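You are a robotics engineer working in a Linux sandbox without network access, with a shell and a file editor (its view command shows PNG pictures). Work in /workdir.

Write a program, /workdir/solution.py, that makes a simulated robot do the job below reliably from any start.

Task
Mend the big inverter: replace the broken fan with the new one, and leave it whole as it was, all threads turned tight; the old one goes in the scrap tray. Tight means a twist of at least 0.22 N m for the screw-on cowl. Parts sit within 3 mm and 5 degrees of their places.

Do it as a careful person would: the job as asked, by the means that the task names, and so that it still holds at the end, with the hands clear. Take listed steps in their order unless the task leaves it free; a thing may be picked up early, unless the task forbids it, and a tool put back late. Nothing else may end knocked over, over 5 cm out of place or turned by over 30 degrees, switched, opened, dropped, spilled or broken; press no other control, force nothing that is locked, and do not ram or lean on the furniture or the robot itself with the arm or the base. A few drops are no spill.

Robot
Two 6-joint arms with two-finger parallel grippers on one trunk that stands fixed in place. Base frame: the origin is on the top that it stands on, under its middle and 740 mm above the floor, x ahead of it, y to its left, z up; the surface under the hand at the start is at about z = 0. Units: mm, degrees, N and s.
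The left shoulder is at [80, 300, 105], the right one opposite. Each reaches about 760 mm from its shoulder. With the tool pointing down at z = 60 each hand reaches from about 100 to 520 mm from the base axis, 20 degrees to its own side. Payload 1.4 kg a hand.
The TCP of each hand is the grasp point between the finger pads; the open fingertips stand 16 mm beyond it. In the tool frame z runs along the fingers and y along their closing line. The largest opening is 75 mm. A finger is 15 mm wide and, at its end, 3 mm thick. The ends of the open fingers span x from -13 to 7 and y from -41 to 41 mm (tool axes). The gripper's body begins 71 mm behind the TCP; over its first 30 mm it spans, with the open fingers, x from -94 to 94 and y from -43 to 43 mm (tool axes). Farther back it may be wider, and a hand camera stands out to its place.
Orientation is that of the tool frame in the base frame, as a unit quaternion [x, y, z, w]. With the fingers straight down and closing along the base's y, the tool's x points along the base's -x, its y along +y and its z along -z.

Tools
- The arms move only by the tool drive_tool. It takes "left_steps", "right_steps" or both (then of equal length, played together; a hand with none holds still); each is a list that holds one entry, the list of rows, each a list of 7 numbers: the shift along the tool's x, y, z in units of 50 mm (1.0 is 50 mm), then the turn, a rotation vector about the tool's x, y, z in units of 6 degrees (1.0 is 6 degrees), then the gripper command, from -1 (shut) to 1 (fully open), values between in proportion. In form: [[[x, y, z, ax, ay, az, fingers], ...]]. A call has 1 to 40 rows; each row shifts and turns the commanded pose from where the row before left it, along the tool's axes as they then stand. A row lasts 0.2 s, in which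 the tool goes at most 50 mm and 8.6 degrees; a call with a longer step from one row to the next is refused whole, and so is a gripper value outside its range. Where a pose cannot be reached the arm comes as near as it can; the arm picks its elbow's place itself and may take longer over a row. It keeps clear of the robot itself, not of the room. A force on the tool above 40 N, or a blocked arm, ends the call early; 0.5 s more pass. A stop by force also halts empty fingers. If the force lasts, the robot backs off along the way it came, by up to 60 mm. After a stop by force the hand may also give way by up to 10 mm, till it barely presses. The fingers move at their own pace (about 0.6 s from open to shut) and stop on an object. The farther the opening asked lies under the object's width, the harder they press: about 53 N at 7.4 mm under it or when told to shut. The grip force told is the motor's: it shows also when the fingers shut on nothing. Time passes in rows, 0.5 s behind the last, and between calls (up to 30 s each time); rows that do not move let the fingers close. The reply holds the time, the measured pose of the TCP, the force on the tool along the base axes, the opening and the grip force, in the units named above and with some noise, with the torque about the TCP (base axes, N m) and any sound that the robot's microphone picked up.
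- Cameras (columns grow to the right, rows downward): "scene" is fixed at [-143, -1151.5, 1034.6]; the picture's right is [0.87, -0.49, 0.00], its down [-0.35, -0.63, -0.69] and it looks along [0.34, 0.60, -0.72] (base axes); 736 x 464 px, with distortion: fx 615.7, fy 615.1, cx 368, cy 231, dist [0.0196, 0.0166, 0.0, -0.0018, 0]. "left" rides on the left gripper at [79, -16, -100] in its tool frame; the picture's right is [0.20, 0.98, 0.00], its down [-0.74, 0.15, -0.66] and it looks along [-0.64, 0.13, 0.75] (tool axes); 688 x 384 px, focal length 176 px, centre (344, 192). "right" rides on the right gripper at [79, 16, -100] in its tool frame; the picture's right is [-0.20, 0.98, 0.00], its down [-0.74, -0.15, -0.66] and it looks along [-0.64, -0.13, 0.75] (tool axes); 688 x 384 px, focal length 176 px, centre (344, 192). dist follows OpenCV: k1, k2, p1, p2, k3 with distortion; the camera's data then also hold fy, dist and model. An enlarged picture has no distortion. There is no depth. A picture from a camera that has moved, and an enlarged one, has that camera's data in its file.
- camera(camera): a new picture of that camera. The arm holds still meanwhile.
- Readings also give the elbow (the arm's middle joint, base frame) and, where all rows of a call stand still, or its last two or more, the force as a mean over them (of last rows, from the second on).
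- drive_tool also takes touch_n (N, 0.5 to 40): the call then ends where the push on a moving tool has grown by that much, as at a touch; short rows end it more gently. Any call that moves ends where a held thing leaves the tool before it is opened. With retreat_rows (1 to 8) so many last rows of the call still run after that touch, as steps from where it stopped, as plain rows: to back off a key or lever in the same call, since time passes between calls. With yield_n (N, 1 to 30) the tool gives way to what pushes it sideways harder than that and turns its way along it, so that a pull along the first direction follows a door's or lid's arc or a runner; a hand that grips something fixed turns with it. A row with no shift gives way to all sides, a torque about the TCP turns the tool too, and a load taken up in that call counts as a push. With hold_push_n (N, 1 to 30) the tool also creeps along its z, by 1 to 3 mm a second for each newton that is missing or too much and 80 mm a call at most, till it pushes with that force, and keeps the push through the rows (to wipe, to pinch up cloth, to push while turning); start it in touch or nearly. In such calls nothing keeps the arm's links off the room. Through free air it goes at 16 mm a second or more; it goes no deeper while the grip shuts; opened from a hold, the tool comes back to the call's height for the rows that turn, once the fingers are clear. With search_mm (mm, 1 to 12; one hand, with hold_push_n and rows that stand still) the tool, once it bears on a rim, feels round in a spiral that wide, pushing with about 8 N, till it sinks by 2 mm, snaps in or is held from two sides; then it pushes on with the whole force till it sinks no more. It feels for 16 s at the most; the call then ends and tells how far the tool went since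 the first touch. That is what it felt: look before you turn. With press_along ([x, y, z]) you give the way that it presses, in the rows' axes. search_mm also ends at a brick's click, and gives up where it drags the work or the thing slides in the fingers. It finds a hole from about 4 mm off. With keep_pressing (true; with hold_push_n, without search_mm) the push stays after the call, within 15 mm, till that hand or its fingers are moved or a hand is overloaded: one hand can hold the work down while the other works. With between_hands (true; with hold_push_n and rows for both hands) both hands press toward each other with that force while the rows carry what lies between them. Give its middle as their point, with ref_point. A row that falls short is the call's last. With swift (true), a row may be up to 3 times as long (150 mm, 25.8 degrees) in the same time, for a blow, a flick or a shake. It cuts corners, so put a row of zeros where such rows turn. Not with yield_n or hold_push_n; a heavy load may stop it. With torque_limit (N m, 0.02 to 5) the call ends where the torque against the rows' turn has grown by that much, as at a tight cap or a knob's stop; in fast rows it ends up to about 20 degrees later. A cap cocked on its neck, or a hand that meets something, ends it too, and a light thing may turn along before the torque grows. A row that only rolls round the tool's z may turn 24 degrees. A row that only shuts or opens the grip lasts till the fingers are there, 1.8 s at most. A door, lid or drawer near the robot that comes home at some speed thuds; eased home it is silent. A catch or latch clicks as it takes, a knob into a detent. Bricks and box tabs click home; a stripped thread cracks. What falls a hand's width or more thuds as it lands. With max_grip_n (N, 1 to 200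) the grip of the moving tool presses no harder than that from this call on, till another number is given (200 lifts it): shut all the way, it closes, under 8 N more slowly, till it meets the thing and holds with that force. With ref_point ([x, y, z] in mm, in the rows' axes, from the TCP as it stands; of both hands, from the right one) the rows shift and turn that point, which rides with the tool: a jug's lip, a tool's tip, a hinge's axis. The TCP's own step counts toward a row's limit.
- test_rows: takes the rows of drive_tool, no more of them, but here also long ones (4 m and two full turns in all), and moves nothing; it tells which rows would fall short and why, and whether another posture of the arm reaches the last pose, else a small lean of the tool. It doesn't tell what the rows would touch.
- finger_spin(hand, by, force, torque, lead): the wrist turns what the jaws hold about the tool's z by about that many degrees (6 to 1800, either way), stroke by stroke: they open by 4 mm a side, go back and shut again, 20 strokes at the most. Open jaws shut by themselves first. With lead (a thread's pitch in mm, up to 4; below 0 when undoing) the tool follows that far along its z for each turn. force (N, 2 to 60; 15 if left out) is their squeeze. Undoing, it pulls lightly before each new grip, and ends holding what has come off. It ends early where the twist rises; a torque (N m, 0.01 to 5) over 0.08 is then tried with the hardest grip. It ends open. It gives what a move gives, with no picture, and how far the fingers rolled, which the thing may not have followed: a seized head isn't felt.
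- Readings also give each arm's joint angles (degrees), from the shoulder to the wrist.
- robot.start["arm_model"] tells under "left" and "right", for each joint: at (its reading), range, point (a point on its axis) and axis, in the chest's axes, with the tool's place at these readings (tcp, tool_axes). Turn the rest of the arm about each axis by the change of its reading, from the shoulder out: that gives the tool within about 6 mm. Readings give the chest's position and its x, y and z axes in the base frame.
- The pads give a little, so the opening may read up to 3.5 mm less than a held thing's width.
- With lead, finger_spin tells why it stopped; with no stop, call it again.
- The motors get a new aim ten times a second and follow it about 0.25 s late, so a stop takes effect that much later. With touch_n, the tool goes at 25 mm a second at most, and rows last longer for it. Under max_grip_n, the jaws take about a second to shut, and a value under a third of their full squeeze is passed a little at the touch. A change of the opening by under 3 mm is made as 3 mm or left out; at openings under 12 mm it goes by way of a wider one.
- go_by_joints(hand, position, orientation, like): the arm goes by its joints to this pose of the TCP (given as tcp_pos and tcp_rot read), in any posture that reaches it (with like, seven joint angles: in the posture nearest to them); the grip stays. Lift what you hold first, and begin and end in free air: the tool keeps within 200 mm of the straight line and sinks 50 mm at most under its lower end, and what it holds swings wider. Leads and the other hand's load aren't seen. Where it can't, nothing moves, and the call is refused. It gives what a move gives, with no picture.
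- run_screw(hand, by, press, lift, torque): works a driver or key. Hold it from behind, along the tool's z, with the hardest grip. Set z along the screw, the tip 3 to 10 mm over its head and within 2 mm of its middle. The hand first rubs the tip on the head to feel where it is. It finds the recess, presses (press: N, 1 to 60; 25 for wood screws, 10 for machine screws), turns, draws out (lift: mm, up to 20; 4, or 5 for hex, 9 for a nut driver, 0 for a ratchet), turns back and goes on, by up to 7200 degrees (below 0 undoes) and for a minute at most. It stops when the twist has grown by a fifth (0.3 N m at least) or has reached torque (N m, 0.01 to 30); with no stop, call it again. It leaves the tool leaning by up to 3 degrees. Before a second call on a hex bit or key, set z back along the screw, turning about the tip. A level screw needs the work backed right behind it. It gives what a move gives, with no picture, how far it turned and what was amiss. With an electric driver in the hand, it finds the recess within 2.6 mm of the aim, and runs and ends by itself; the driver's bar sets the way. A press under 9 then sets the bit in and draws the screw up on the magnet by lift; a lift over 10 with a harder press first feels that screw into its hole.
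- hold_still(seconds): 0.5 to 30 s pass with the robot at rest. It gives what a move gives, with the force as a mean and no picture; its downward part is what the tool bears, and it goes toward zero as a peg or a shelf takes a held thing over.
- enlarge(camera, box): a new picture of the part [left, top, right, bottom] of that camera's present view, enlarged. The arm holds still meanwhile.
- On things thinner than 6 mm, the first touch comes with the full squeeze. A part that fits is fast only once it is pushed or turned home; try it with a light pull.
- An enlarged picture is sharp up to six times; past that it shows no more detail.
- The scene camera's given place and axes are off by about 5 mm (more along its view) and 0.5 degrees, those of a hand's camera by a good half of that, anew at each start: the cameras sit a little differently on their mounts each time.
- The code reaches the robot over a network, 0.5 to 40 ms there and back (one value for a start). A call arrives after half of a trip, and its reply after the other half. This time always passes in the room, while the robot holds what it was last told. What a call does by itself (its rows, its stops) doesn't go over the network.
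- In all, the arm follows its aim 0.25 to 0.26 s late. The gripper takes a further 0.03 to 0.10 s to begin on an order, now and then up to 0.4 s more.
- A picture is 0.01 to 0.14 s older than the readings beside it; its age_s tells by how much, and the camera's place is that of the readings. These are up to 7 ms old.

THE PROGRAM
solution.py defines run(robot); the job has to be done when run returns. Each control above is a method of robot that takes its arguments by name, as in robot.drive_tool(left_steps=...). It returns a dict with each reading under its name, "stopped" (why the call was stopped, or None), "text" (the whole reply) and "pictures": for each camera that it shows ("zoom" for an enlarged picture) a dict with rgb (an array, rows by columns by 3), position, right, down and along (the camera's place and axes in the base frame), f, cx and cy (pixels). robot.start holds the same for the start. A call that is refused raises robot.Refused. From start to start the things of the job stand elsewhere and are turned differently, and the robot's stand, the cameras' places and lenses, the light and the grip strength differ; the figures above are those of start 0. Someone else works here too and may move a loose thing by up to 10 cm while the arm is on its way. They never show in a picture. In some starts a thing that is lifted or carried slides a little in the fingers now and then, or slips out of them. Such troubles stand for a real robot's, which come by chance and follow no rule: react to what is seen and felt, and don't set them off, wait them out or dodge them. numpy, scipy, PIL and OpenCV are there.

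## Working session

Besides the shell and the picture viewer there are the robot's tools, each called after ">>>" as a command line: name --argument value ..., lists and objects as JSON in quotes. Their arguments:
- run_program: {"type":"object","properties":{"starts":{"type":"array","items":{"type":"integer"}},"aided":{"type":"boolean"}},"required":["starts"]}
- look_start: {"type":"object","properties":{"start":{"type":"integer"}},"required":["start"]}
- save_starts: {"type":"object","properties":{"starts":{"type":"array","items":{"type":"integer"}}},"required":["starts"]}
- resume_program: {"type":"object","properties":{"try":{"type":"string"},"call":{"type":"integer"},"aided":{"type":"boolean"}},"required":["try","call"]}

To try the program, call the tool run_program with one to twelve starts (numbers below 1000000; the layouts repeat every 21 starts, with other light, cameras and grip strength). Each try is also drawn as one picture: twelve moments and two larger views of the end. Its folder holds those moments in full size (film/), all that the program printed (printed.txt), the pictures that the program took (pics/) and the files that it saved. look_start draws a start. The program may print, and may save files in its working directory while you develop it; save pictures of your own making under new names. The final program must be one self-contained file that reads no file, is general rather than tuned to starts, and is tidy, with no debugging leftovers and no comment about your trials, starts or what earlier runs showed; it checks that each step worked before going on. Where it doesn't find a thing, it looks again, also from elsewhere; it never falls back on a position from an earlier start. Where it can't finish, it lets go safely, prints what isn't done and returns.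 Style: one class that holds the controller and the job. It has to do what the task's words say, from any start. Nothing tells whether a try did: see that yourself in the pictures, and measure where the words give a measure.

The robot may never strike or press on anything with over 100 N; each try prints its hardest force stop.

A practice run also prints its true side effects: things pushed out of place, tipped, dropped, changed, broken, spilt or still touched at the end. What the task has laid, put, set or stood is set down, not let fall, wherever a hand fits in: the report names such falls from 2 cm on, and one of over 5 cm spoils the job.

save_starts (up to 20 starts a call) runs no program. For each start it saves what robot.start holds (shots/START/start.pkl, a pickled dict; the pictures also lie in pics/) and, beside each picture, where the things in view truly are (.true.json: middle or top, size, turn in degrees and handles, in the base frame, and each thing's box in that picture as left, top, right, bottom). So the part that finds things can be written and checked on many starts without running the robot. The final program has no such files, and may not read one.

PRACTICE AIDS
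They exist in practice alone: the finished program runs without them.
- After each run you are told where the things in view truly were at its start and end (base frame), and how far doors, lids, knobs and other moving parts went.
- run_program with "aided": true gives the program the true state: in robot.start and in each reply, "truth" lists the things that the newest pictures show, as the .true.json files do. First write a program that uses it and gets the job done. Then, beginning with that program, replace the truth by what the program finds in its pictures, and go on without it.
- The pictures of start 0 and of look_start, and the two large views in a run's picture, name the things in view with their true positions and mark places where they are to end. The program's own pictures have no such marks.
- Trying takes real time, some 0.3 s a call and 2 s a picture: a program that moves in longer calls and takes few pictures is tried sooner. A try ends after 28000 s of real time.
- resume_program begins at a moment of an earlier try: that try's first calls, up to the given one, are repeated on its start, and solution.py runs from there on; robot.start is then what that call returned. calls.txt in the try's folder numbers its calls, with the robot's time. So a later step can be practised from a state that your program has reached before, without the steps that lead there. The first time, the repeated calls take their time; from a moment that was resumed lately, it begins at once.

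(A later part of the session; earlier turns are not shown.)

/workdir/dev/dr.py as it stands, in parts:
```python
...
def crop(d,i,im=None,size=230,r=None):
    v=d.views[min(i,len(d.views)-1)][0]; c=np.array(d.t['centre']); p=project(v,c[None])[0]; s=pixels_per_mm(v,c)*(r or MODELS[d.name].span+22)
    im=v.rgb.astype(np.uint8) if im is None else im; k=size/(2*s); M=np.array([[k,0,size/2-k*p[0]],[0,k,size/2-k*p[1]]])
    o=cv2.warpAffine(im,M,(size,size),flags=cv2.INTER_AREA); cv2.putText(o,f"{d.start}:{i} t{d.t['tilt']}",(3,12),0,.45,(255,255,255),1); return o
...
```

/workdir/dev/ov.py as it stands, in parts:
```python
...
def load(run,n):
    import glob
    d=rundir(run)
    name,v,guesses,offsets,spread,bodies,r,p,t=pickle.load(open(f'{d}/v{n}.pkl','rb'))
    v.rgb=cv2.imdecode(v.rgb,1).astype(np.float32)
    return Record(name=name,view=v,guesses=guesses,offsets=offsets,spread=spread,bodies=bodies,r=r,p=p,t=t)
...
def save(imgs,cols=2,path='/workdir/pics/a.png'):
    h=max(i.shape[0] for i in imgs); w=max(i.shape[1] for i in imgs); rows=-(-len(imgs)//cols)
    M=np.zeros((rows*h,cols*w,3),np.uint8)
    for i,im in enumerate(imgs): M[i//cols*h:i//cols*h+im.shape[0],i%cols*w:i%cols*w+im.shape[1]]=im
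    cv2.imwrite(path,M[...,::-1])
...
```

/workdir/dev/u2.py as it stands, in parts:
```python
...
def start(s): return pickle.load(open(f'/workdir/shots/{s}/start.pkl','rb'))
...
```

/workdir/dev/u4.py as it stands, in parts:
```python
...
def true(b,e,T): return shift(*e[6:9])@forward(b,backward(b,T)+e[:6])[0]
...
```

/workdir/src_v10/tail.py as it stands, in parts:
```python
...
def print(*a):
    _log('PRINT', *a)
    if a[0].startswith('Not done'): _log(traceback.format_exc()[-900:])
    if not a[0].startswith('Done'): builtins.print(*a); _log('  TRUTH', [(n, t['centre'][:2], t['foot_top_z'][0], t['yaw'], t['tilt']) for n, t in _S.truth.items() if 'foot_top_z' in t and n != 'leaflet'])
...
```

>>> run_program --starts '[211,212,213,214,215,216,217,218,219,220,221,222]' --aided false

```text
start 211: the program ran to its end; ended at 609 s after 497 calls; force stops 0; side effects: none; picture: runs/062_start211/film.png
truly, at the start (base frame, mm): big inverter middle [332.0, -179.0, 49.0], turned -110.0 degrees; new fan middle [148.0, 126.0, 21.0], turned -136.0 degrees; screw-on cowl middle [317.0, -221.0, 118.0], turned -107.0 degrees; mend scrap top [344.0, -570.0, 4.0], turned -99.0 degrees; leaflet middle [655.0, -217.0, 203.0], turned -90.0 degrees; scrap tray middle [344.0, -570.0, 15.0], turned -99.0 degrees
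truly, at the end (base frame, mm): big inverter middle [332.0, -179.0, 49.0], turned -110.0 degrees; screw-on cowl middle [316.0, -221.0, 118.0], turned -66.0 degrees; broken fan middle [345.0, -572.0, 25.0], turned 171.0 degrees; mend scrap top [344.0, -570.0, 4.0], turned -99.0 degrees; scrap tray middle [344.0, -570.0, 15.0], turned -99.0 degrees; leaflet middle [655.0, -217.0, 203.0], turned -90.0 degrees
Done: find the parts.
Done: take the cowl off.
Done: take the filter out.
Done: scrap the old fan.
Done: fit the new fan.
Done: put the filter back.
Done: screw the cowl on tight.

start 212: the program ran to its end; ended at 580 s after 466 calls; force stops 0; side effects: none; picture: runs/062_start212/film.png
truly, at the start (base frame, mm): big inverter middle [338.0, -162.0, 49.0], turned -58.0 degrees; new fan middle [451.0, 57.0, 21.0], turned 173.0 degrees; screw-on cowl middle [362.0, -200.0, 118.0], turned -58.0 degrees; mend scrap top [431.0, -522.0, 4.0], turned -104.0 degrees; leaflet middle [650.0, -243.0, 203.0], turned -91.0 degrees; scrap tray middle [431.0, -522.0, 15.0], turned -104.0 degrees
truly, at the end (base frame, mm): big inverter middle [338.0, -162.0, 49.0], turned -58.0 degrees; new fan middle [362.0, -200.0, 76.0], turned 122.0 degrees; screw-on cowl middle [362.0, -200.0, 118.0], turned -73.0 degrees; broken fan middle [431.0, -520.0, 25.0], turned -30.0 degrees; mend scrap top [431.0, -522.0, 4.0], turned -104.0 degrees; scrap tray middle [431.0, -522.0, 15.0], turned -104.0 degrees; leaflet middle [650.0, -243.0, 203.0], turned -91.0 degrees
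Done: find the parts.
Done: take the cowl off.
Done: take the filter out.
Done: scrap the old fan.
Done: fit the new fan.
Done: put the filter back.
Done: screw the cowl on tight.

start 213: the program ran to its end; ended at 593 s after 484 calls; force stops 0; side effects: none; picture: runs/062_start213/film.png
truly, at the start (base frame, mm): big inverter middle [300.0, -354.0, 49.0], turned -75.0 degrees; new fan middle [349.0, -87.0, 21.0], turned 113.0 degrees; screw-on cowl middle [312.0, -397.0, 118.0], turned -75.0 degrees; mend scrap top [235.0, -614.0, 4.0], turned -82.0 degrees; scrap tray middle [235.0, -614.0, 15.0], turned -82.0 degrees
truly, at the end (base frame, mm): big inverter middle [300.0, -354.0, 49.0], turned -75.0 degrees; screw-on cowl middle [312.0, -397.0, 118.0], turned -106.0 degrees; broken fan middle [235.0, -613.0, 25.0], turned -82.0 degrees; mend scrap top [235.0, -614.0, 4.0], turned -82.0 degrees; scrap tray middle [235.0, -614.0, 15.0], turned -82.0 degrees; leaflet middle [633.0, -303.0, 203.0], turned -90.0 degrees
Done: find the parts.
Done: take the cowl off.
Done: take the filter out.
Done: scrap the old fan.
Done: fit the new fan.
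Done: put the filter back.
Done: screw the cowl on tight.

start 214: the program ran to its end; ended at 606 s after 475 calls; force stops 0; side effects: none; picture: runs/062_start214/film.png
truly, at the start (base frame, mm): big inverter middle [324.0, -163.0, 49.0], turned -51.0 degrees; new fan middle [132.0, 170.0, 21.0], turned -113.0 degrees; screw-on cowl middle [352.0, -197.0, 118.0], turned -51.0 degrees; mend scrap top [334.0, -570.0, 4.0], turned -99.0 degrees; leaflet middle [654.0, -164.0, 203.0], turned -87.0 degrees; scrap tray middle [334.0, -570.0, 15.0], turned -99.0 degrees
truly, at the end (base frame, mm): big inverter middle [324.0, -163.0, 49.0], turned -51.0 degrees; screw-on cowl middle [352.0, -197.0, 118.0], turned -82.0 degrees; broken fan middle [334.0, -571.0, 25.0], turned -9.0 degrees; mend scrap top [334.0, -570.0, 4.0], turned -99.0 degrees; scrap tray middle [334.0, -570.0, 15.0], turned -99.0 degrees
Done: find the parts.
Done: take the cowl off.
Done: take the filter out.
Done: scrap the old fan.
Done: fit the new fan.
Done: put the filter back.
Done: screw the cowl on tight.

start 215: the program ran to its end; ended at 626 s after 503 calls; force stops 0; side effects: none; picture: runs/062_start215/film.png
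truly, at the start (base frame, mm): big inverter middle [356.0, -313.0, 49.0], turned -137.0 degrees; new fan middle [307.0, -90.0, 21.0], turned 26.0 degrees; screw-on cowl middle [323.0, -344.0, 118.0], turned -129.0 degrees; mend scrap top [273.0, -618.0, 4.0], turned -114.0 degrees; leaflet middle [648.0, -319.0, 203.0], turned -89.0 degrees; scrap tray middle [273.0, -618.0, 15.0], turned -114.0 degrees
truly, at the end (base frame, mm): big inverter middle [356.0, -313.0, 49.0], turned -137.0 degrees; screw-on cowl middle [323.0, -344.0, 118.0], turned 178.0 degrees; broken fan middle [275.0, -620.0, 25.0], turned 156.0 degrees; mend scrap top [273.0, -618.0, 4.0], turned -114.0 degrees; scrap tray middle [273.0, -618.0, 15.0], turned -114.0 degrees; leaflet middle [648.0, -319.0, 203.0], turned -89.0 degrees
Done: find the parts.
Done: take the cowl off.
Done: take the filter out.
Setback: the old fan slipped out of the hand.
Done: scrap the old fan.
Done: fit the new fan.
Done: put the filter back.
Done: screw the cowl on tight.

start 216: the program ran to its end; ended at 597 s after 486 calls; force stops 0; side effects: none; picture: runs/062_start216/film.png
truly, at the start (base frame, mm): big inverter middle [344.0, -263.0, 49.0], turned -73.0 degrees; new fan middle [334.0, -36.0, 21.0], turned -41.0 degrees; screw-on cowl middle [357.0, -306.0, 118.0], turned -73.0 degrees; mend scrap top [256.0, -532.0, 4.0], turned -81.0 degrees; scrap tray middle [256.0, -532.0, 15.0], turned -81.0 degrees; leaflet middle [658.0, -331.0, 203.0], turned -92.0 degrees
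truly, at the end (base frame, mm): big inverter middle [344.0, -264.0, 49.0], turned -73.0 degrees; new fan middle [358.0, -306.0, 76.0], turned -72.0 degrees; screw-on cowl middle [358.0, -306.0, 118.0], turned -88.0 degrees; broken fan middle [259.0, -535.0, 25.0], turned -52.0 degrees; mend scrap top [256.0, -532.0, 4.0], turned -81.0 degrees; scrap tray middle [256.0, -532.0, 15.0], turned -81.0 degrees; leaflet middle [658.0, -331.0, 203.0], turned -92.0 degrees
Done: find the parts.
Done: take the cowl off.
Done: take the filter out.
Done: scrap the old fan.
Done: fit the new fan.
Done: put the filter back.
Done: screw the cowl on tight.

start 217: the program ran to its end; ended at 576 s after 462 calls; force stops 0; side effects: none; picture: runs/062_start217/film.png
truly, at the start (base frame, mm): big inverter middle [323.0, -196.0, 49.0], turned -158.0 degrees; new fan middle [133.0, 89.0, 21.0], turned -63.0 degrees; screw-on cowl middle [282.0, -213.0, 118.0], turned -154.0 degrees; mend scrap top [210.0, -457.0, 4.0], turned -124.0 degrees; leaflet middle [657.0, -190.0, 203.0], turned -91.0 degrees; scrap tray middle [210.0, -457.0, 15.0], turned -124.0 degrees
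truly, at the end (base frame, mm): big inverter middle [323.0, -196.0, 49.0], turned -158.0 degrees; screw-on cowl middle [282.0, -213.0, 118.0], turned -158.0 degrees; broken fan middle [210.0, -456.0, 25.0], turned 146.0 degrees; mend scrap top [210.0, -457.0, 4.0], turned -124.0 degrees; scrap tray middle [210.0, -457.0, 15.0], turned -124.0 degrees
Done: find the parts.
Done: take the cowl off.
Done: take the filter out.
Done: scrap the old fan.
Done: fit the new fan.
Done: put the filter back.
Done: screw the cowl on tight.

start 218: the program ran to its end; ended at 599 s after 487 calls; force stops 0; side effects: none; picture: runs/062_start218/film.png
truly, at the start (base frame, mm): big inverter middle [243.0, -153.0, 49.0], turned -78.0 degrees; new fan middle [460.0, 61.0, 21.0], turned -74.0 degrees; screw-on cowl middle [252.0, -197.0, 118.0], turned -77.0 degrees; mend scrap top [435.0, -467.0, 4.0], turned -127.0 degrees; scrap tray middle [435.0, -467.0, 15.0], turned -127.0 degrees; leaflet middle [658.0, -163.0, 203.0], turned -92.0 degrees
truly, at the end (base frame, mm): big inverter middle [243.0, -153.0, 49.0], turned -78.0 degrees; new fan middle [252.0, -197.0, 76.0], turned -78.0 degrees; screw-on cowl middle [252.0, -197.0, 118.0], turned -63.0 degrees; broken fan middle [437.0, -470.0, 25.0], turned -127.0 degrees; mend scrap top [435.0, -467.0, 4.0], turned -127.0 degrees; scrap tray middle [435.0, -467.0, 15.0], turned -127.0 degrees
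Done: find the parts.
Done: take the cowl off.
Done: take the filter out.
Done: scrap the old fan.
Done: fit the new fan.
Done: put the filter back.
Done: screw the cowl on tight.

start 219: the program ran to its end; ended at 609 s after 482 calls; force stops 0; side effects: none; picture: runs/062_start219/film.png
truly, at the start (base frame, mm): big inverter middle [344.0, -149.0, 49.0], turned -96.0 degrees; new fan middle [99.0, 9.0, 21.0], turned 87.0 degrees; screw-on cowl middle [339.0, -194.0, 118.0], turned -89.0 degrees; mend scrap top [297.0, -566.0, 4.0], turned -53.0 degrees; scrap tray middle [297.0, -566.0, 15.0], turned -53.0 degrees; leaflet middle [645.0, -235.0, 203.0], turned -93.0 degrees
truly, at the end (base frame, mm): big inverter middle [344.0, -149.0, 49.0], turned -96.0 degrees; screw-on cowl middle [339.0, -194.0, 118.0], turned -66.0 degrees; broken fan middle [297.0, -565.0, 25.0], turned 126.0 degrees; mend scrap top [297.0, -566.0, 4.0], turned -53.0 degrees; scrap tray middle [297.0, -566.0, 15.0], turned -53.0 degrees; leaflet middle [645.0, -235.0, 203.0], turned -93.0 degrees
Done: find the parts.
Done: take the cowl off.
Done: take the filter out.
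Done: scrap the old fan.
Done: fit the new fan.
Done: put the filter back.
Done: screw the cowl on tight.

start 220: the program ran to its end; ended at 573 s after 476 calls; force stops 0; side effects: none; picture: runs/062_start220/film.png
truly, at the start (base frame, mm): big inverter middle [277.0, -156.0, 49.0], turned -162.0 degrees; new fan middle [299.0, 188.0, 21.0], turned -85.0 degrees; screw-on cowl middle [234.0, -170.0, 118.0], turned -162.0 degrees; mend scrap top [422.0, -478.0, 4.0], turned -72.0 degrees; scrap tray middle [422.0, -478.0, 15.0], turned -72.0 degrees; leaflet middle [646.0, -137.0, 203.0], turned -89.0 degrees
truly, at the end (base frame, mm): big inverter middle [277.0, -156.0, 49.0], turned -162.0 degrees; new fan middle [234.0, -170.0, 76.0], turned -162.0 degrees; screw-on cowl middle [234.0, -170.0, 118.0], turned -147.0 degrees; broken fan middle [426.0, -479.0, 25.0], turned 108.0 degrees; mend scrap top [422.0, -478.0, 4.0], turned -72.0 degrees; scrap tray middle [422.0, -478.0, 15.0], turned -72.0 degrees
Done: find the parts.
Done: take the cowl off.
Done: take the filter out.
Done: scrap the old fan.
Done: fit the new fan.
Done: put the filter back.
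Done: screw the cowl on tight.

start 221: the program ran to its end; ended at 813 s after 669 calls; force stops 0; side effects: none; picture: runs/062_start221/film.png
truly, at the start (base frame, mm): big inverter middle [402.0, 321.0, 49.0], turned -89.0 degrees; new fan middle [190.0, 200.0, 21.0], turned 48.0 degrees; screw-on cowl middle [403.0, 276.0, 118.0], turned -89.0 degrees; mend scrap top [414.0, -150.0, 4.0], turned -72.0 degrees; scrap tray middle [414.0, -150.0, 15.0], turned -72.0 degrees
truly, at the end (base frame, mm): big inverter middle [402.0, 321.0, 49.0], turned -89.0 degrees; dust filter middle [405.0, 277.0, 102.0], turned -89.0 degrees; screw-on cowl middle [403.0, 276.0, 118.0], turned -88.0 degrees; broken fan middle [414.0, -148.0, 25.0], turned -163.0 degrees; mend scrap top [414.0, -150.0, 4.0], turned -72.0 degrees; scrap tray middle [414.0, -150.0, 15.0], turned -72.0 degrees
Done: find the parts.
Done: take the cowl off.
Done: take the filter out.
Done: scrap the old fan.
Done: fit the new fan.
Done: put the filter back.
Setback: the cowl slipped out of the hand.
Setback: the cowl slipped out of the hand.
Done: screw the cowl on tight.

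start 222: the program ran to its end; ended at 705 s after 537 calls; force stops 0; side effects: none; picture: runs/062_start222/film.png
truly, at the start (base frame, mm): big inverter middle [359.0, -201.0, 49.0], turned -92.0 degrees; new fan middle [121.0, -170.0, 21.0], turned 103.0 degrees; screw-on cowl middle [358.0, -246.0, 118.0], turned -86.0 degrees; mend scrap top [296.0, -593.0, 4.0], turned -76.0 degrees; scrap tray middle [296.0, -593.0, 15.0], turned -76.0 degrees
truly, at the end (base frame, mm): big inverter middle [359.0, -201.0, 49.0], turned -92.0 degrees; screw-on cowl middle [358.0, -246.0, 118.0], turned 12.0 degrees; broken fan middle [296.0, -595.0, 25.0], turned 103.0 degrees; mend scrap top [296.0, -593.0, 4.0], turned -76.0 degrees; scrap tray middle [296.0, -593.0, 15.0], turned -76.0 degrees; leaflet middle [654.0, -362.0, 203.0], turned -90.0 degrees
Done: find the parts.
Setback: the cowl slipped out of the hand.
Done: take the cowl off.
Done: take the filter out.
Done: scrap the old fan.
Done: fit the new fan.
Done: put the filter back.
Done: screw the cowl on tight.
```

```bash
cd /workdir; cp solution.py final_062.py.txt; ls runs/062_start221 runs/062_start221/film
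```

```text
runs/062_start221:
calls.txt
film
film.png
pics
printed.txt
solution.py

runs/062_start221/film:
00_0s.png
01_32s.png
02_54s.png
03_97s.png
04_142s.png
05_197s.png
06_244s.png
07_340s.png
08_473s.png
09_607s.png
10_710s.png
11_813s.png
```

View /workdir/runs/062_start221/film.png

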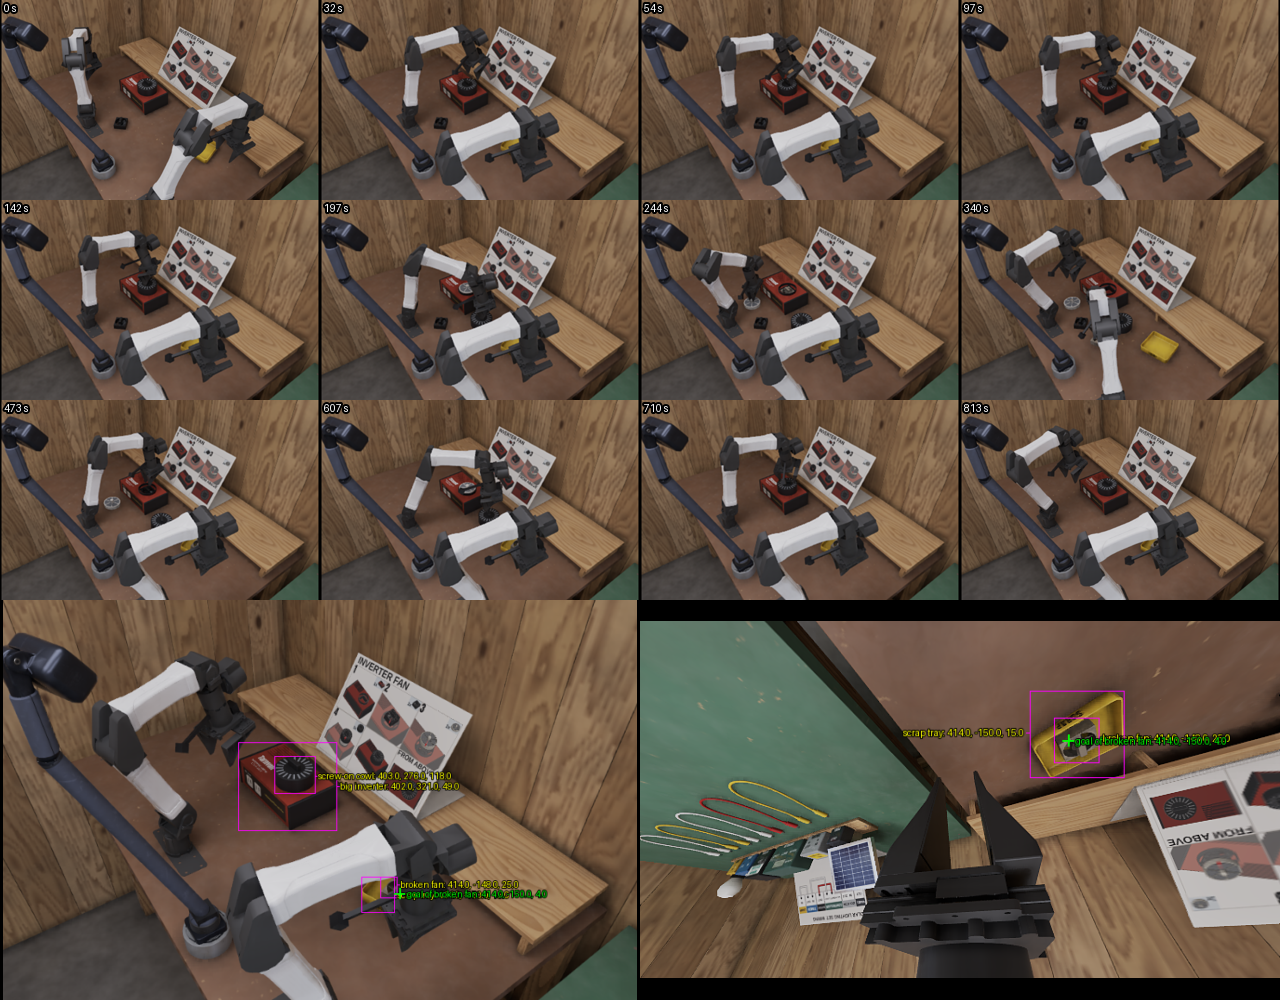

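```bash
cd /workdir; python3 - <<'E'
from PIL import Image
import glob
fs=sorted(glob.glob('runs/062_start*/film.png'))
W=Image.new('RGB',(4*400,3*252))
for i,f in enumerate(fs):
    im=Image.open(f).crop((0,600,638,1000)).resize((400,252),Image.LANCZOS); W.paste(im,(i%4*400,i//4*252))
W.save('pics/a.png')
E
tail -5 runs/062_start221/calls.txt | cut -c1-300; ls runs/062_start221/pics | tail -8; ls pics | head -40
```

```text
665 808.8 s drive_tool
666 808.8 s enlarge
667 810.1 s drive_tool
668 812.6 s drive_tool
669 813.3 s drive_tool
671_zoom.json
671_zoom.png
683_zoom.json
683_zoom.png
694_zoom.json
694_zoom.png
717_zoom.json
717_zoom.png
a.png
b.png
ov0.png
ov1.png
ov2.png
ov3.png
```

View /workdir/pics/a.png

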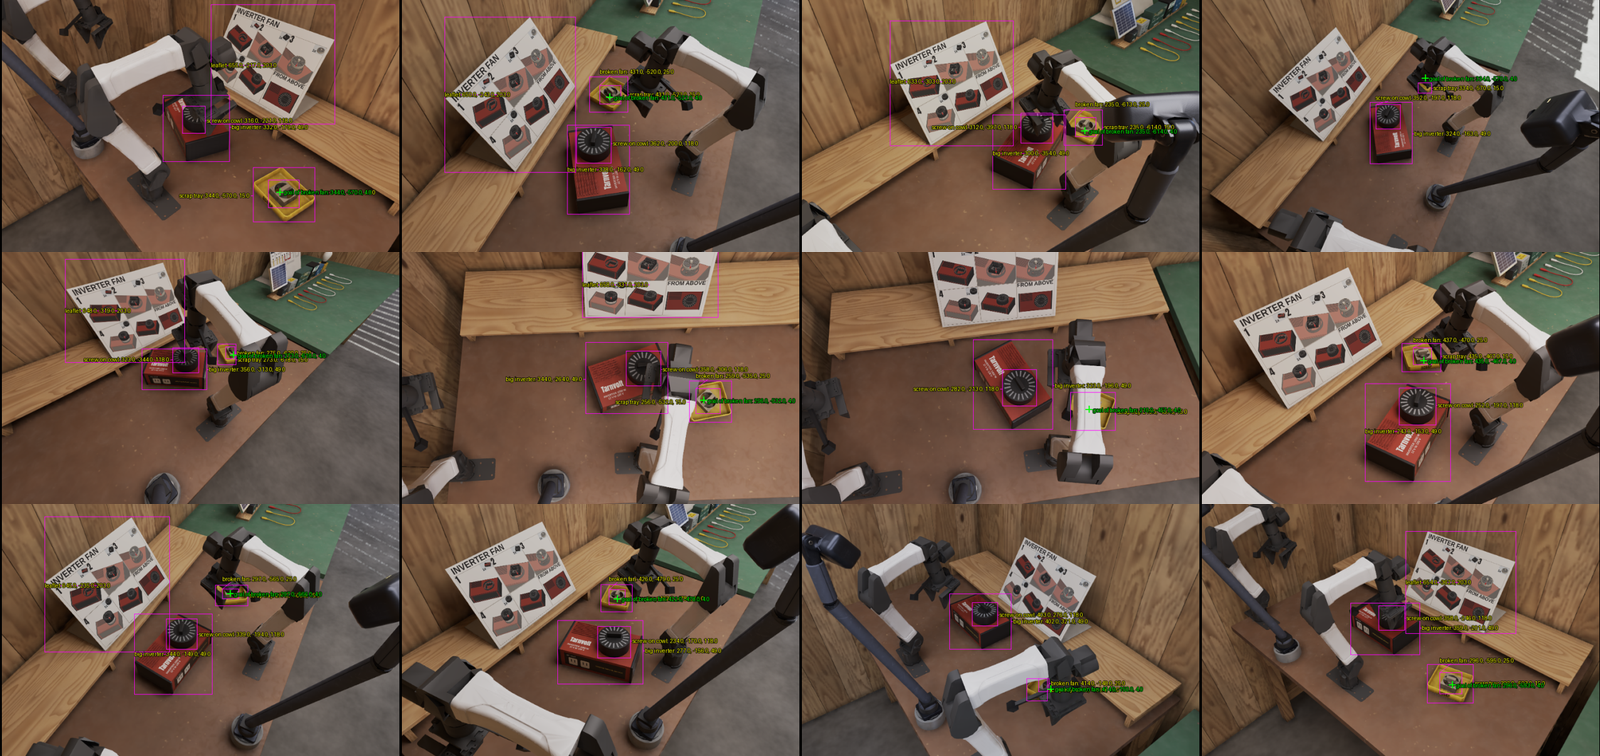

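```bash
cd /workdir; ls runs | head -12; for d in runs/00[1-3]*; do echo $d; ls $d/pics | grep png | head -12 | tr '\n' ' '; grep -n enlarge $d/solution.py | head -5; done; ls shots/5 shots/5/pics
```

```text
003_start8
004_start8
005_start14
005_start5
006_start8
007_start2
007_start8
008_start8
009_start8
010_start0
010_start11
010_start15
runs/003_start8
000_left.png 000_right.png 000_scene.png 001_zoom.png 002_zoom.png 003_zoom.png 004_zoom.png 005_zoom.png 006_zoom.png 007_zoom.png 008_zoom.png 009_zoom.png 7:        r=robot.enlarge(camera='scene',box=box)
shots/5:
pics
start.pkl

shots/5/pics:
000_left.json
000_left.png
000_left.true.json
000_right.json
000_right.png
000_right.true.json
000_scene.json
000_scene.png
000_scene.true.json
```

```bash
cd /workdir; cat runs/003_start8/solution.py; python3 - <<'E'
from PIL import Image
import glob
fs=sorted(glob.glob('runs/003_start8/pics/*zoom.png'))
ims=[Image.open(f) for f in fs]; print([i.size for i in ims])
W=Image.new('RGB',(3*560,3*353))
for i,im in enumerate(ims): W.paste(im.resize((560,353),Image.LANCZOS),(i%3*560,i//3*353))
W.save('pics/a.png')
E
```

```text
import cv2, numpy as np
def run(robot):
    t={x['name']:x for x in robot.start['truth']} if isinstance(robot.start.get('truth'),list) else robot.start.get('truth')
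    print(robot.start.get('truth'))
    print([m for m in dir(robot) if not m.startswith('_')])
    def z(name,box):
        r=robot.enlarge(camera='scene',box=box)
        p=r['pictures']['zoom']
        print(name,{k:(v.shape if k=='rgb' else v) for k,v in p.items()}, r['text'])
        cv2.imwrite(name+'.png',p['rgb'][:,:,::-1])
    z('all',[0,10,290,330])
    z('s1',[40,130,160,230])
    z('s2',[95,80,205,180])
    z('s3',[150,25,260,140])
    z('s4',[110,200,220,310])
    z('s5',[165,150,255,230])
    z('s6',[195,105,285,195])
    z('fan',[180,335,265,405])
    z('cowl',[345,200,455,295])
[(736, 461), (736, 461), (736, 461), (736, 461), (736, 461), (736, 461), (736, 461), (736, 461), (736, 461)]
```

View /workdir/pics/a.png

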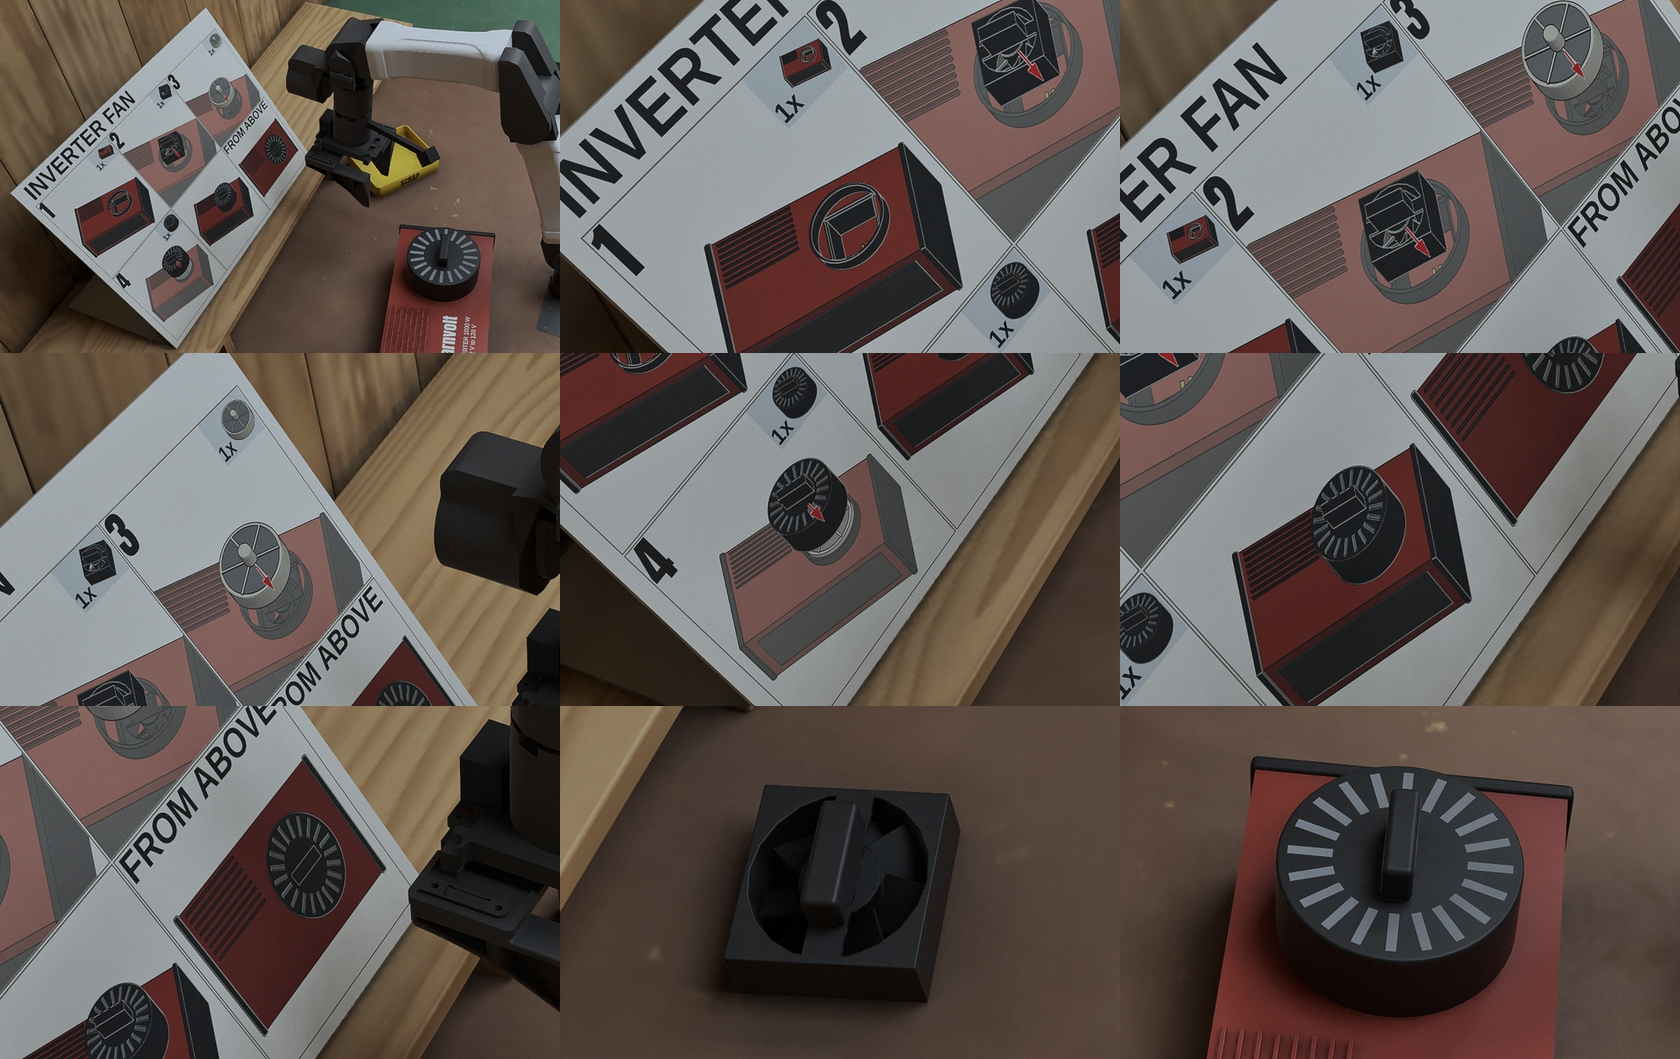

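```bash
cd /workdir; cat dev/cock.py | head -40; f=runs/061_start199/log.txt; n=$(grep -n "STEP fit_cowl" $f | head -1 | cut -d: -f1); tail -n +$n $f | grep -E "twist|tighten|grip_cowl|insert| v[0-9]+ |clasp" | cut -c1-170 | head -70
```

```text
import re,glob,sys,numpy as np
n=0
for d in sorted(glob.glob('runs/0[2-9]*_start*')):
    try: L=open(d+'/log.txt').read()
    except: continue
    if 'STEP fit_cowl' not in L: continue
    L=L[L.index('STEP fit_cowl'):].split('\n'); n+=1
    r=[re.search(r'v\d+ cowl \w+ <(\S+) (\S+) (\S+) y(\S+) l(\S+)> \S+ \d+ +truth \(\[(\S+), (\S+)\], (\S+), (\S+), (\d+)',l) for l in L]
    r=[np.array(list(map(float,m.groups()))) for m in r if m]
    r=[x for x in r if x[7]>80]
    t=[int(x[9]) for x in r]
    low=[l for l in L if re.search(r'^\[\d+\] +lower .* 5$',l)]
    if t and max(t)>1 or len(low)>1: print(d[5:],len(low),t,[int(x[7]) for x in r][:4])
print(n)
[348] insert cowl .
[355]       v48 cowl OK <237.0 23.8 3.8 y61.3 l0.6> 0.97 141  truth ([235.0, 21.0], 0.0, -118.0, 0)
[361]   clasp right cowl grip(w14 c3 phi20)
[365]       v49 cowl OK <238.0 28.1 42.7 y61.4 l0.9> 0.95 120 ('slid', array([-0.5,  0.8,  0.5, -0.3,  0.1,  0.3])) truth ([236.0, 25.0], 39.0, -118.0, 0)
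[370]      v50 cowl OK <237.1 -167.5 130.5 y31.9 l0.5> 0.94 118 ('slid', array([ 0., -0., -0.,  0.,  0., -0.])) truth ([235.0, -168.0], 130.0, -148.0, 1)
[371]      v51 inverter OK <236.5 -169.5 0.6 y-162.7 l0.1> 0.98 52  truth ([277.0, -156.0], 0.0, -162.0, 0)
[386] twist -42.16 5
[389] grip_cowl -1
[393]      v52 cowl OK <235.7 -170.1 91.4 y171.0 l0.1> 0.91 109  truth ([234.0, -170.0], 91.0, 171.0, 0)
[393]  clasp right cowl grip(w48 c9 phi20)
[394] twist -90.70 5
[397] grip_cowl -1
[401]      v53 cowl OK <235.7 -169.6 90.7 y-97.8 l0.0> 0.96 127  truth ([234.0, -170.0], 90.0, 82.0, 0)
[402]  clasp right cowl grip(w14 c3 phi20)
[403] twist -92.19 5
[406] grip_cowl -1
[411]      v54 cowl OK <235.3 -170.5 90.2 y-8.1 l0.2> 0.93 113  truth ([234.0, -170.0], 90.0, -8.0, 0)
[412]  clasp right cowl grip(w48 c9 phi20)
[413] twist -92.59 5
[416] grip_cowl -1
[421]      v55 cowl OK <235.8 -170.3 89.5 y-100.3 l0.1> 0.90 121  truth ([234.0, -170.0], 89.0, -100.0, 0)
[424]  clasp right cowl grip(w14 c3 phi20)
[425] twist -88.47 5
[428] grip_cowl -1
[433]      v56 cowl OK <235.0 -169.9 88.6 y172.0 l0.3> 0.93 112  truth ([234.0, -170.0], 88.0, 172.0, 0)
[436]  clasp right cowl grip(w48 c9 phi20)
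[437] twist -91.13 5
[440] grip_cowl -1
[445]      v57 cowl OK <235.6 -170.1 87.6 y81.6 l0.1> 0.95 127  truth ([234.0, -170.0], 87.0, 82.0, 0)
[447]  clasp right cowl grip(w14 c3 phi20)
[448] twist -91.18 5
[451] grip_cowl -1
[456]      v58 cowl OK <235.5 -169.8 87.2 y-9.2 l0.1> 0.93 110  truth ([234.0, -170.0], 87.0, -9.0, 0)
[459]  clasp right cowl grip(w48 c9 phi20)
[460] twist -89.90 5
[463] grip_cowl -1
[468]      v59 cowl OK <235.6 -170.0 86.4 y-98.5 l0.0> 0.96 127  truth ([234.0, -170.0], 86.0, -98.0, 0)
[468]  clasp right cowl grip(w14 c3 phi20)
[469] twist -92.74 5
[471] tighten 0.11
[471]  twist -2
[472]  twist -2
[473]  twist -2
[474]  twist -2
[475]  twist -2
[476]  twist -2
[477]  twist -2
[478]  twist -2
[485]      v60 cowl OK <234.7 -170.3 86.0 y31.9 l0.4> 0.99 153  truth ([234.0, -170.0], 86.0, -147.0, 0)
```

```bash
cd /workdir; cat > dev/endyaw.py <<'E'
import re,glob,sys,numpy as np
W=lambda a,p=360:(a+p/2)%p-p/2
rows=[]
for d in sorted(glob.glob('runs/05[1-9]_start*')+glob.glob('runs/06*_start*')):
    try: L=open(d+'/log.txt').read()
    except: continue
    if 'STEP fit_cowl' not in L or 'tighten' not in L or 'STEP survey' not in L: continue
    A=L[L.index('STEP fit_cowl'):]
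    if 'Setback' in A: continue
    pat=r'v\d+ cowl OK <\S+ \S+ \S+ y(\S+) l\S+>.* truth \(\[\S+, \S+\], (\S+), (\S+), (\d+)'
    pre=A[:A.index('twist')]; a=re.findall(pat,pre)[-1]; allv=re.findall(pat,A); b=allv[-1]
    first=re.findall(pat,L)[0]; inv=float(re.findall(r'inverter OK.*truth \(\[\S+, \S+\], \S+, (\S+),',L)[0])
    tw=[float(x) for x in re.findall(r'twist (\S+)',A)]
    rows.append((d[5:],float(a[2]),float(b[2]),W(float(b[2])-float(a[2])),W(float(first[2])-inv),W(float(b[2])-inv),sum(t for t in tw),tw.count(-2.0)))
print(len(rows)); print([int(r[3]) for r in rows]); print([int(r[4]) for r in rows])
x=np.array([r[3] for r in rows]); print(np.percentile(x,[5,25,50,75,95]))
E
python3 dev/endyaw.py
```

```text
76
[0, 0, 0, 0, 0, -1, -1, -1, -1, 0, -1, -1, 0, -14, -1, -1, -1, -1, 0, 0, 0, 0, 0, 0, 0, 0, 0, 0, -1, -1, -1, 0, 1, -1, 0, -153, -1, 0, 1, 0, 0, 0, 0, 2, 0, -2, 0, -138, -1, 0, 1, 0, 0, 0, 1, -1, 0, 0, -1, 0, -1, 0, 1, 0, -1, 1, 0, -1, 0, -1, 0, 1, -1, -1, 0, 0]
[0, 109, 0, 3, 0, 0, 0, 8, 0, 4, 1, 0, 3, 0, 0, 7, 0, 4, 1, 0, 0, 0, 5, 0, 0, 0, 0, 0, 0, 65, 0, 3, 0, 0, 7, 0, 4, 1, 0, 0, 1, 0, 0, 0, 4, 1, 0, 9, 0, 0, 0, 0, 0, 0, 0, 67, 0, 3, 0, 0, 0, 8, 0, 1, 0, 0, 0, 0, 0, 0, 0, 0, 0, 0, 0, 67]
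[-1.25 -1.    0.    0.    1.  ]
```

```bash
cd /workdir; python3 - <<'E'
import json,glob,re
W=lambda a,p=360:(a+p/2)%p-p/2
out=[]
for s in range(21):
    T={}
    for f in glob.glob(f'shots/{s}/pics/*.true.json'):
        j=json.load(open(f)); j=j if isinstance(j,list) else j.get('things',j)
        for t in j: T[t['name']]=t
    c,i=T.get('screw-on cowl'),T.get('big inverter')
    out.append((s,c and i and W(c['yaw']-i['yaw']),c and c['foot_top_z']))
print(out); print(T['screw-on cowl'])
E
grep -n "limits" src/part3.py | head; python3 - <<'E'
import pickle
s=pickle.load(open('/workdir/shots/5/start.pkl','rb')); print(s['arm_model']['right']['range'])
E
```

```text
[(0, 0.0, [86.0, 150.0]), (1, 3.0, [86.0, 150.0]), (2, 0.0, [86.0, 150.0]), (3, 0.0, [86.0, 150.0]), (4, 0.0, [86.0, 150.0]), (5, 8.0, [86.0, 150.0]), (6, 0.0, [86.0, 150.0]), (7, 4.0, [86.0, 150.0]), (8, 1.0, [86.0, 150.0]), (9, 8.0, [86.0, 150.0]), (10, 0.0, [86.0, 150.0]), (11, 0.0, [86.0, 150.0]), (12, 0.0, [86.0, 150.0]), (13, 0.0, [86.0, 150.0]), (14, 0.0, [86.0, 150.0]), (15, 0.0, [86.0, 150.0]), (16, 0.0, [86.0, 150.0]), (17, 0.0, [86.0, 150.0]), (18, 0.0, [86.0, 150.0]), (19, 0.0, [86.0, 150.0]), (20, 67.0, [86.0, 150.0])]
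{'name': 'screw-on cowl', 'centre': [364.0, -309.0, 118.0], 'size': [110.0, 110.0, 64.0], 'yaw': -23.0, 'tilt': 0, 'foot_top_z': [86.0, 150.0]}
151:        least = np.minimum(joints - arm.build.limits[:, 0], arm.build.limits[:, 1] - joints).min(-1)
[[-148.0, 173.0], [-88.0, 118.0], [0.0, 0.0], [2.0, 175.0], [-88.0, 88.0], [2.0, 178.0], [-118.0, 118.0]]
```

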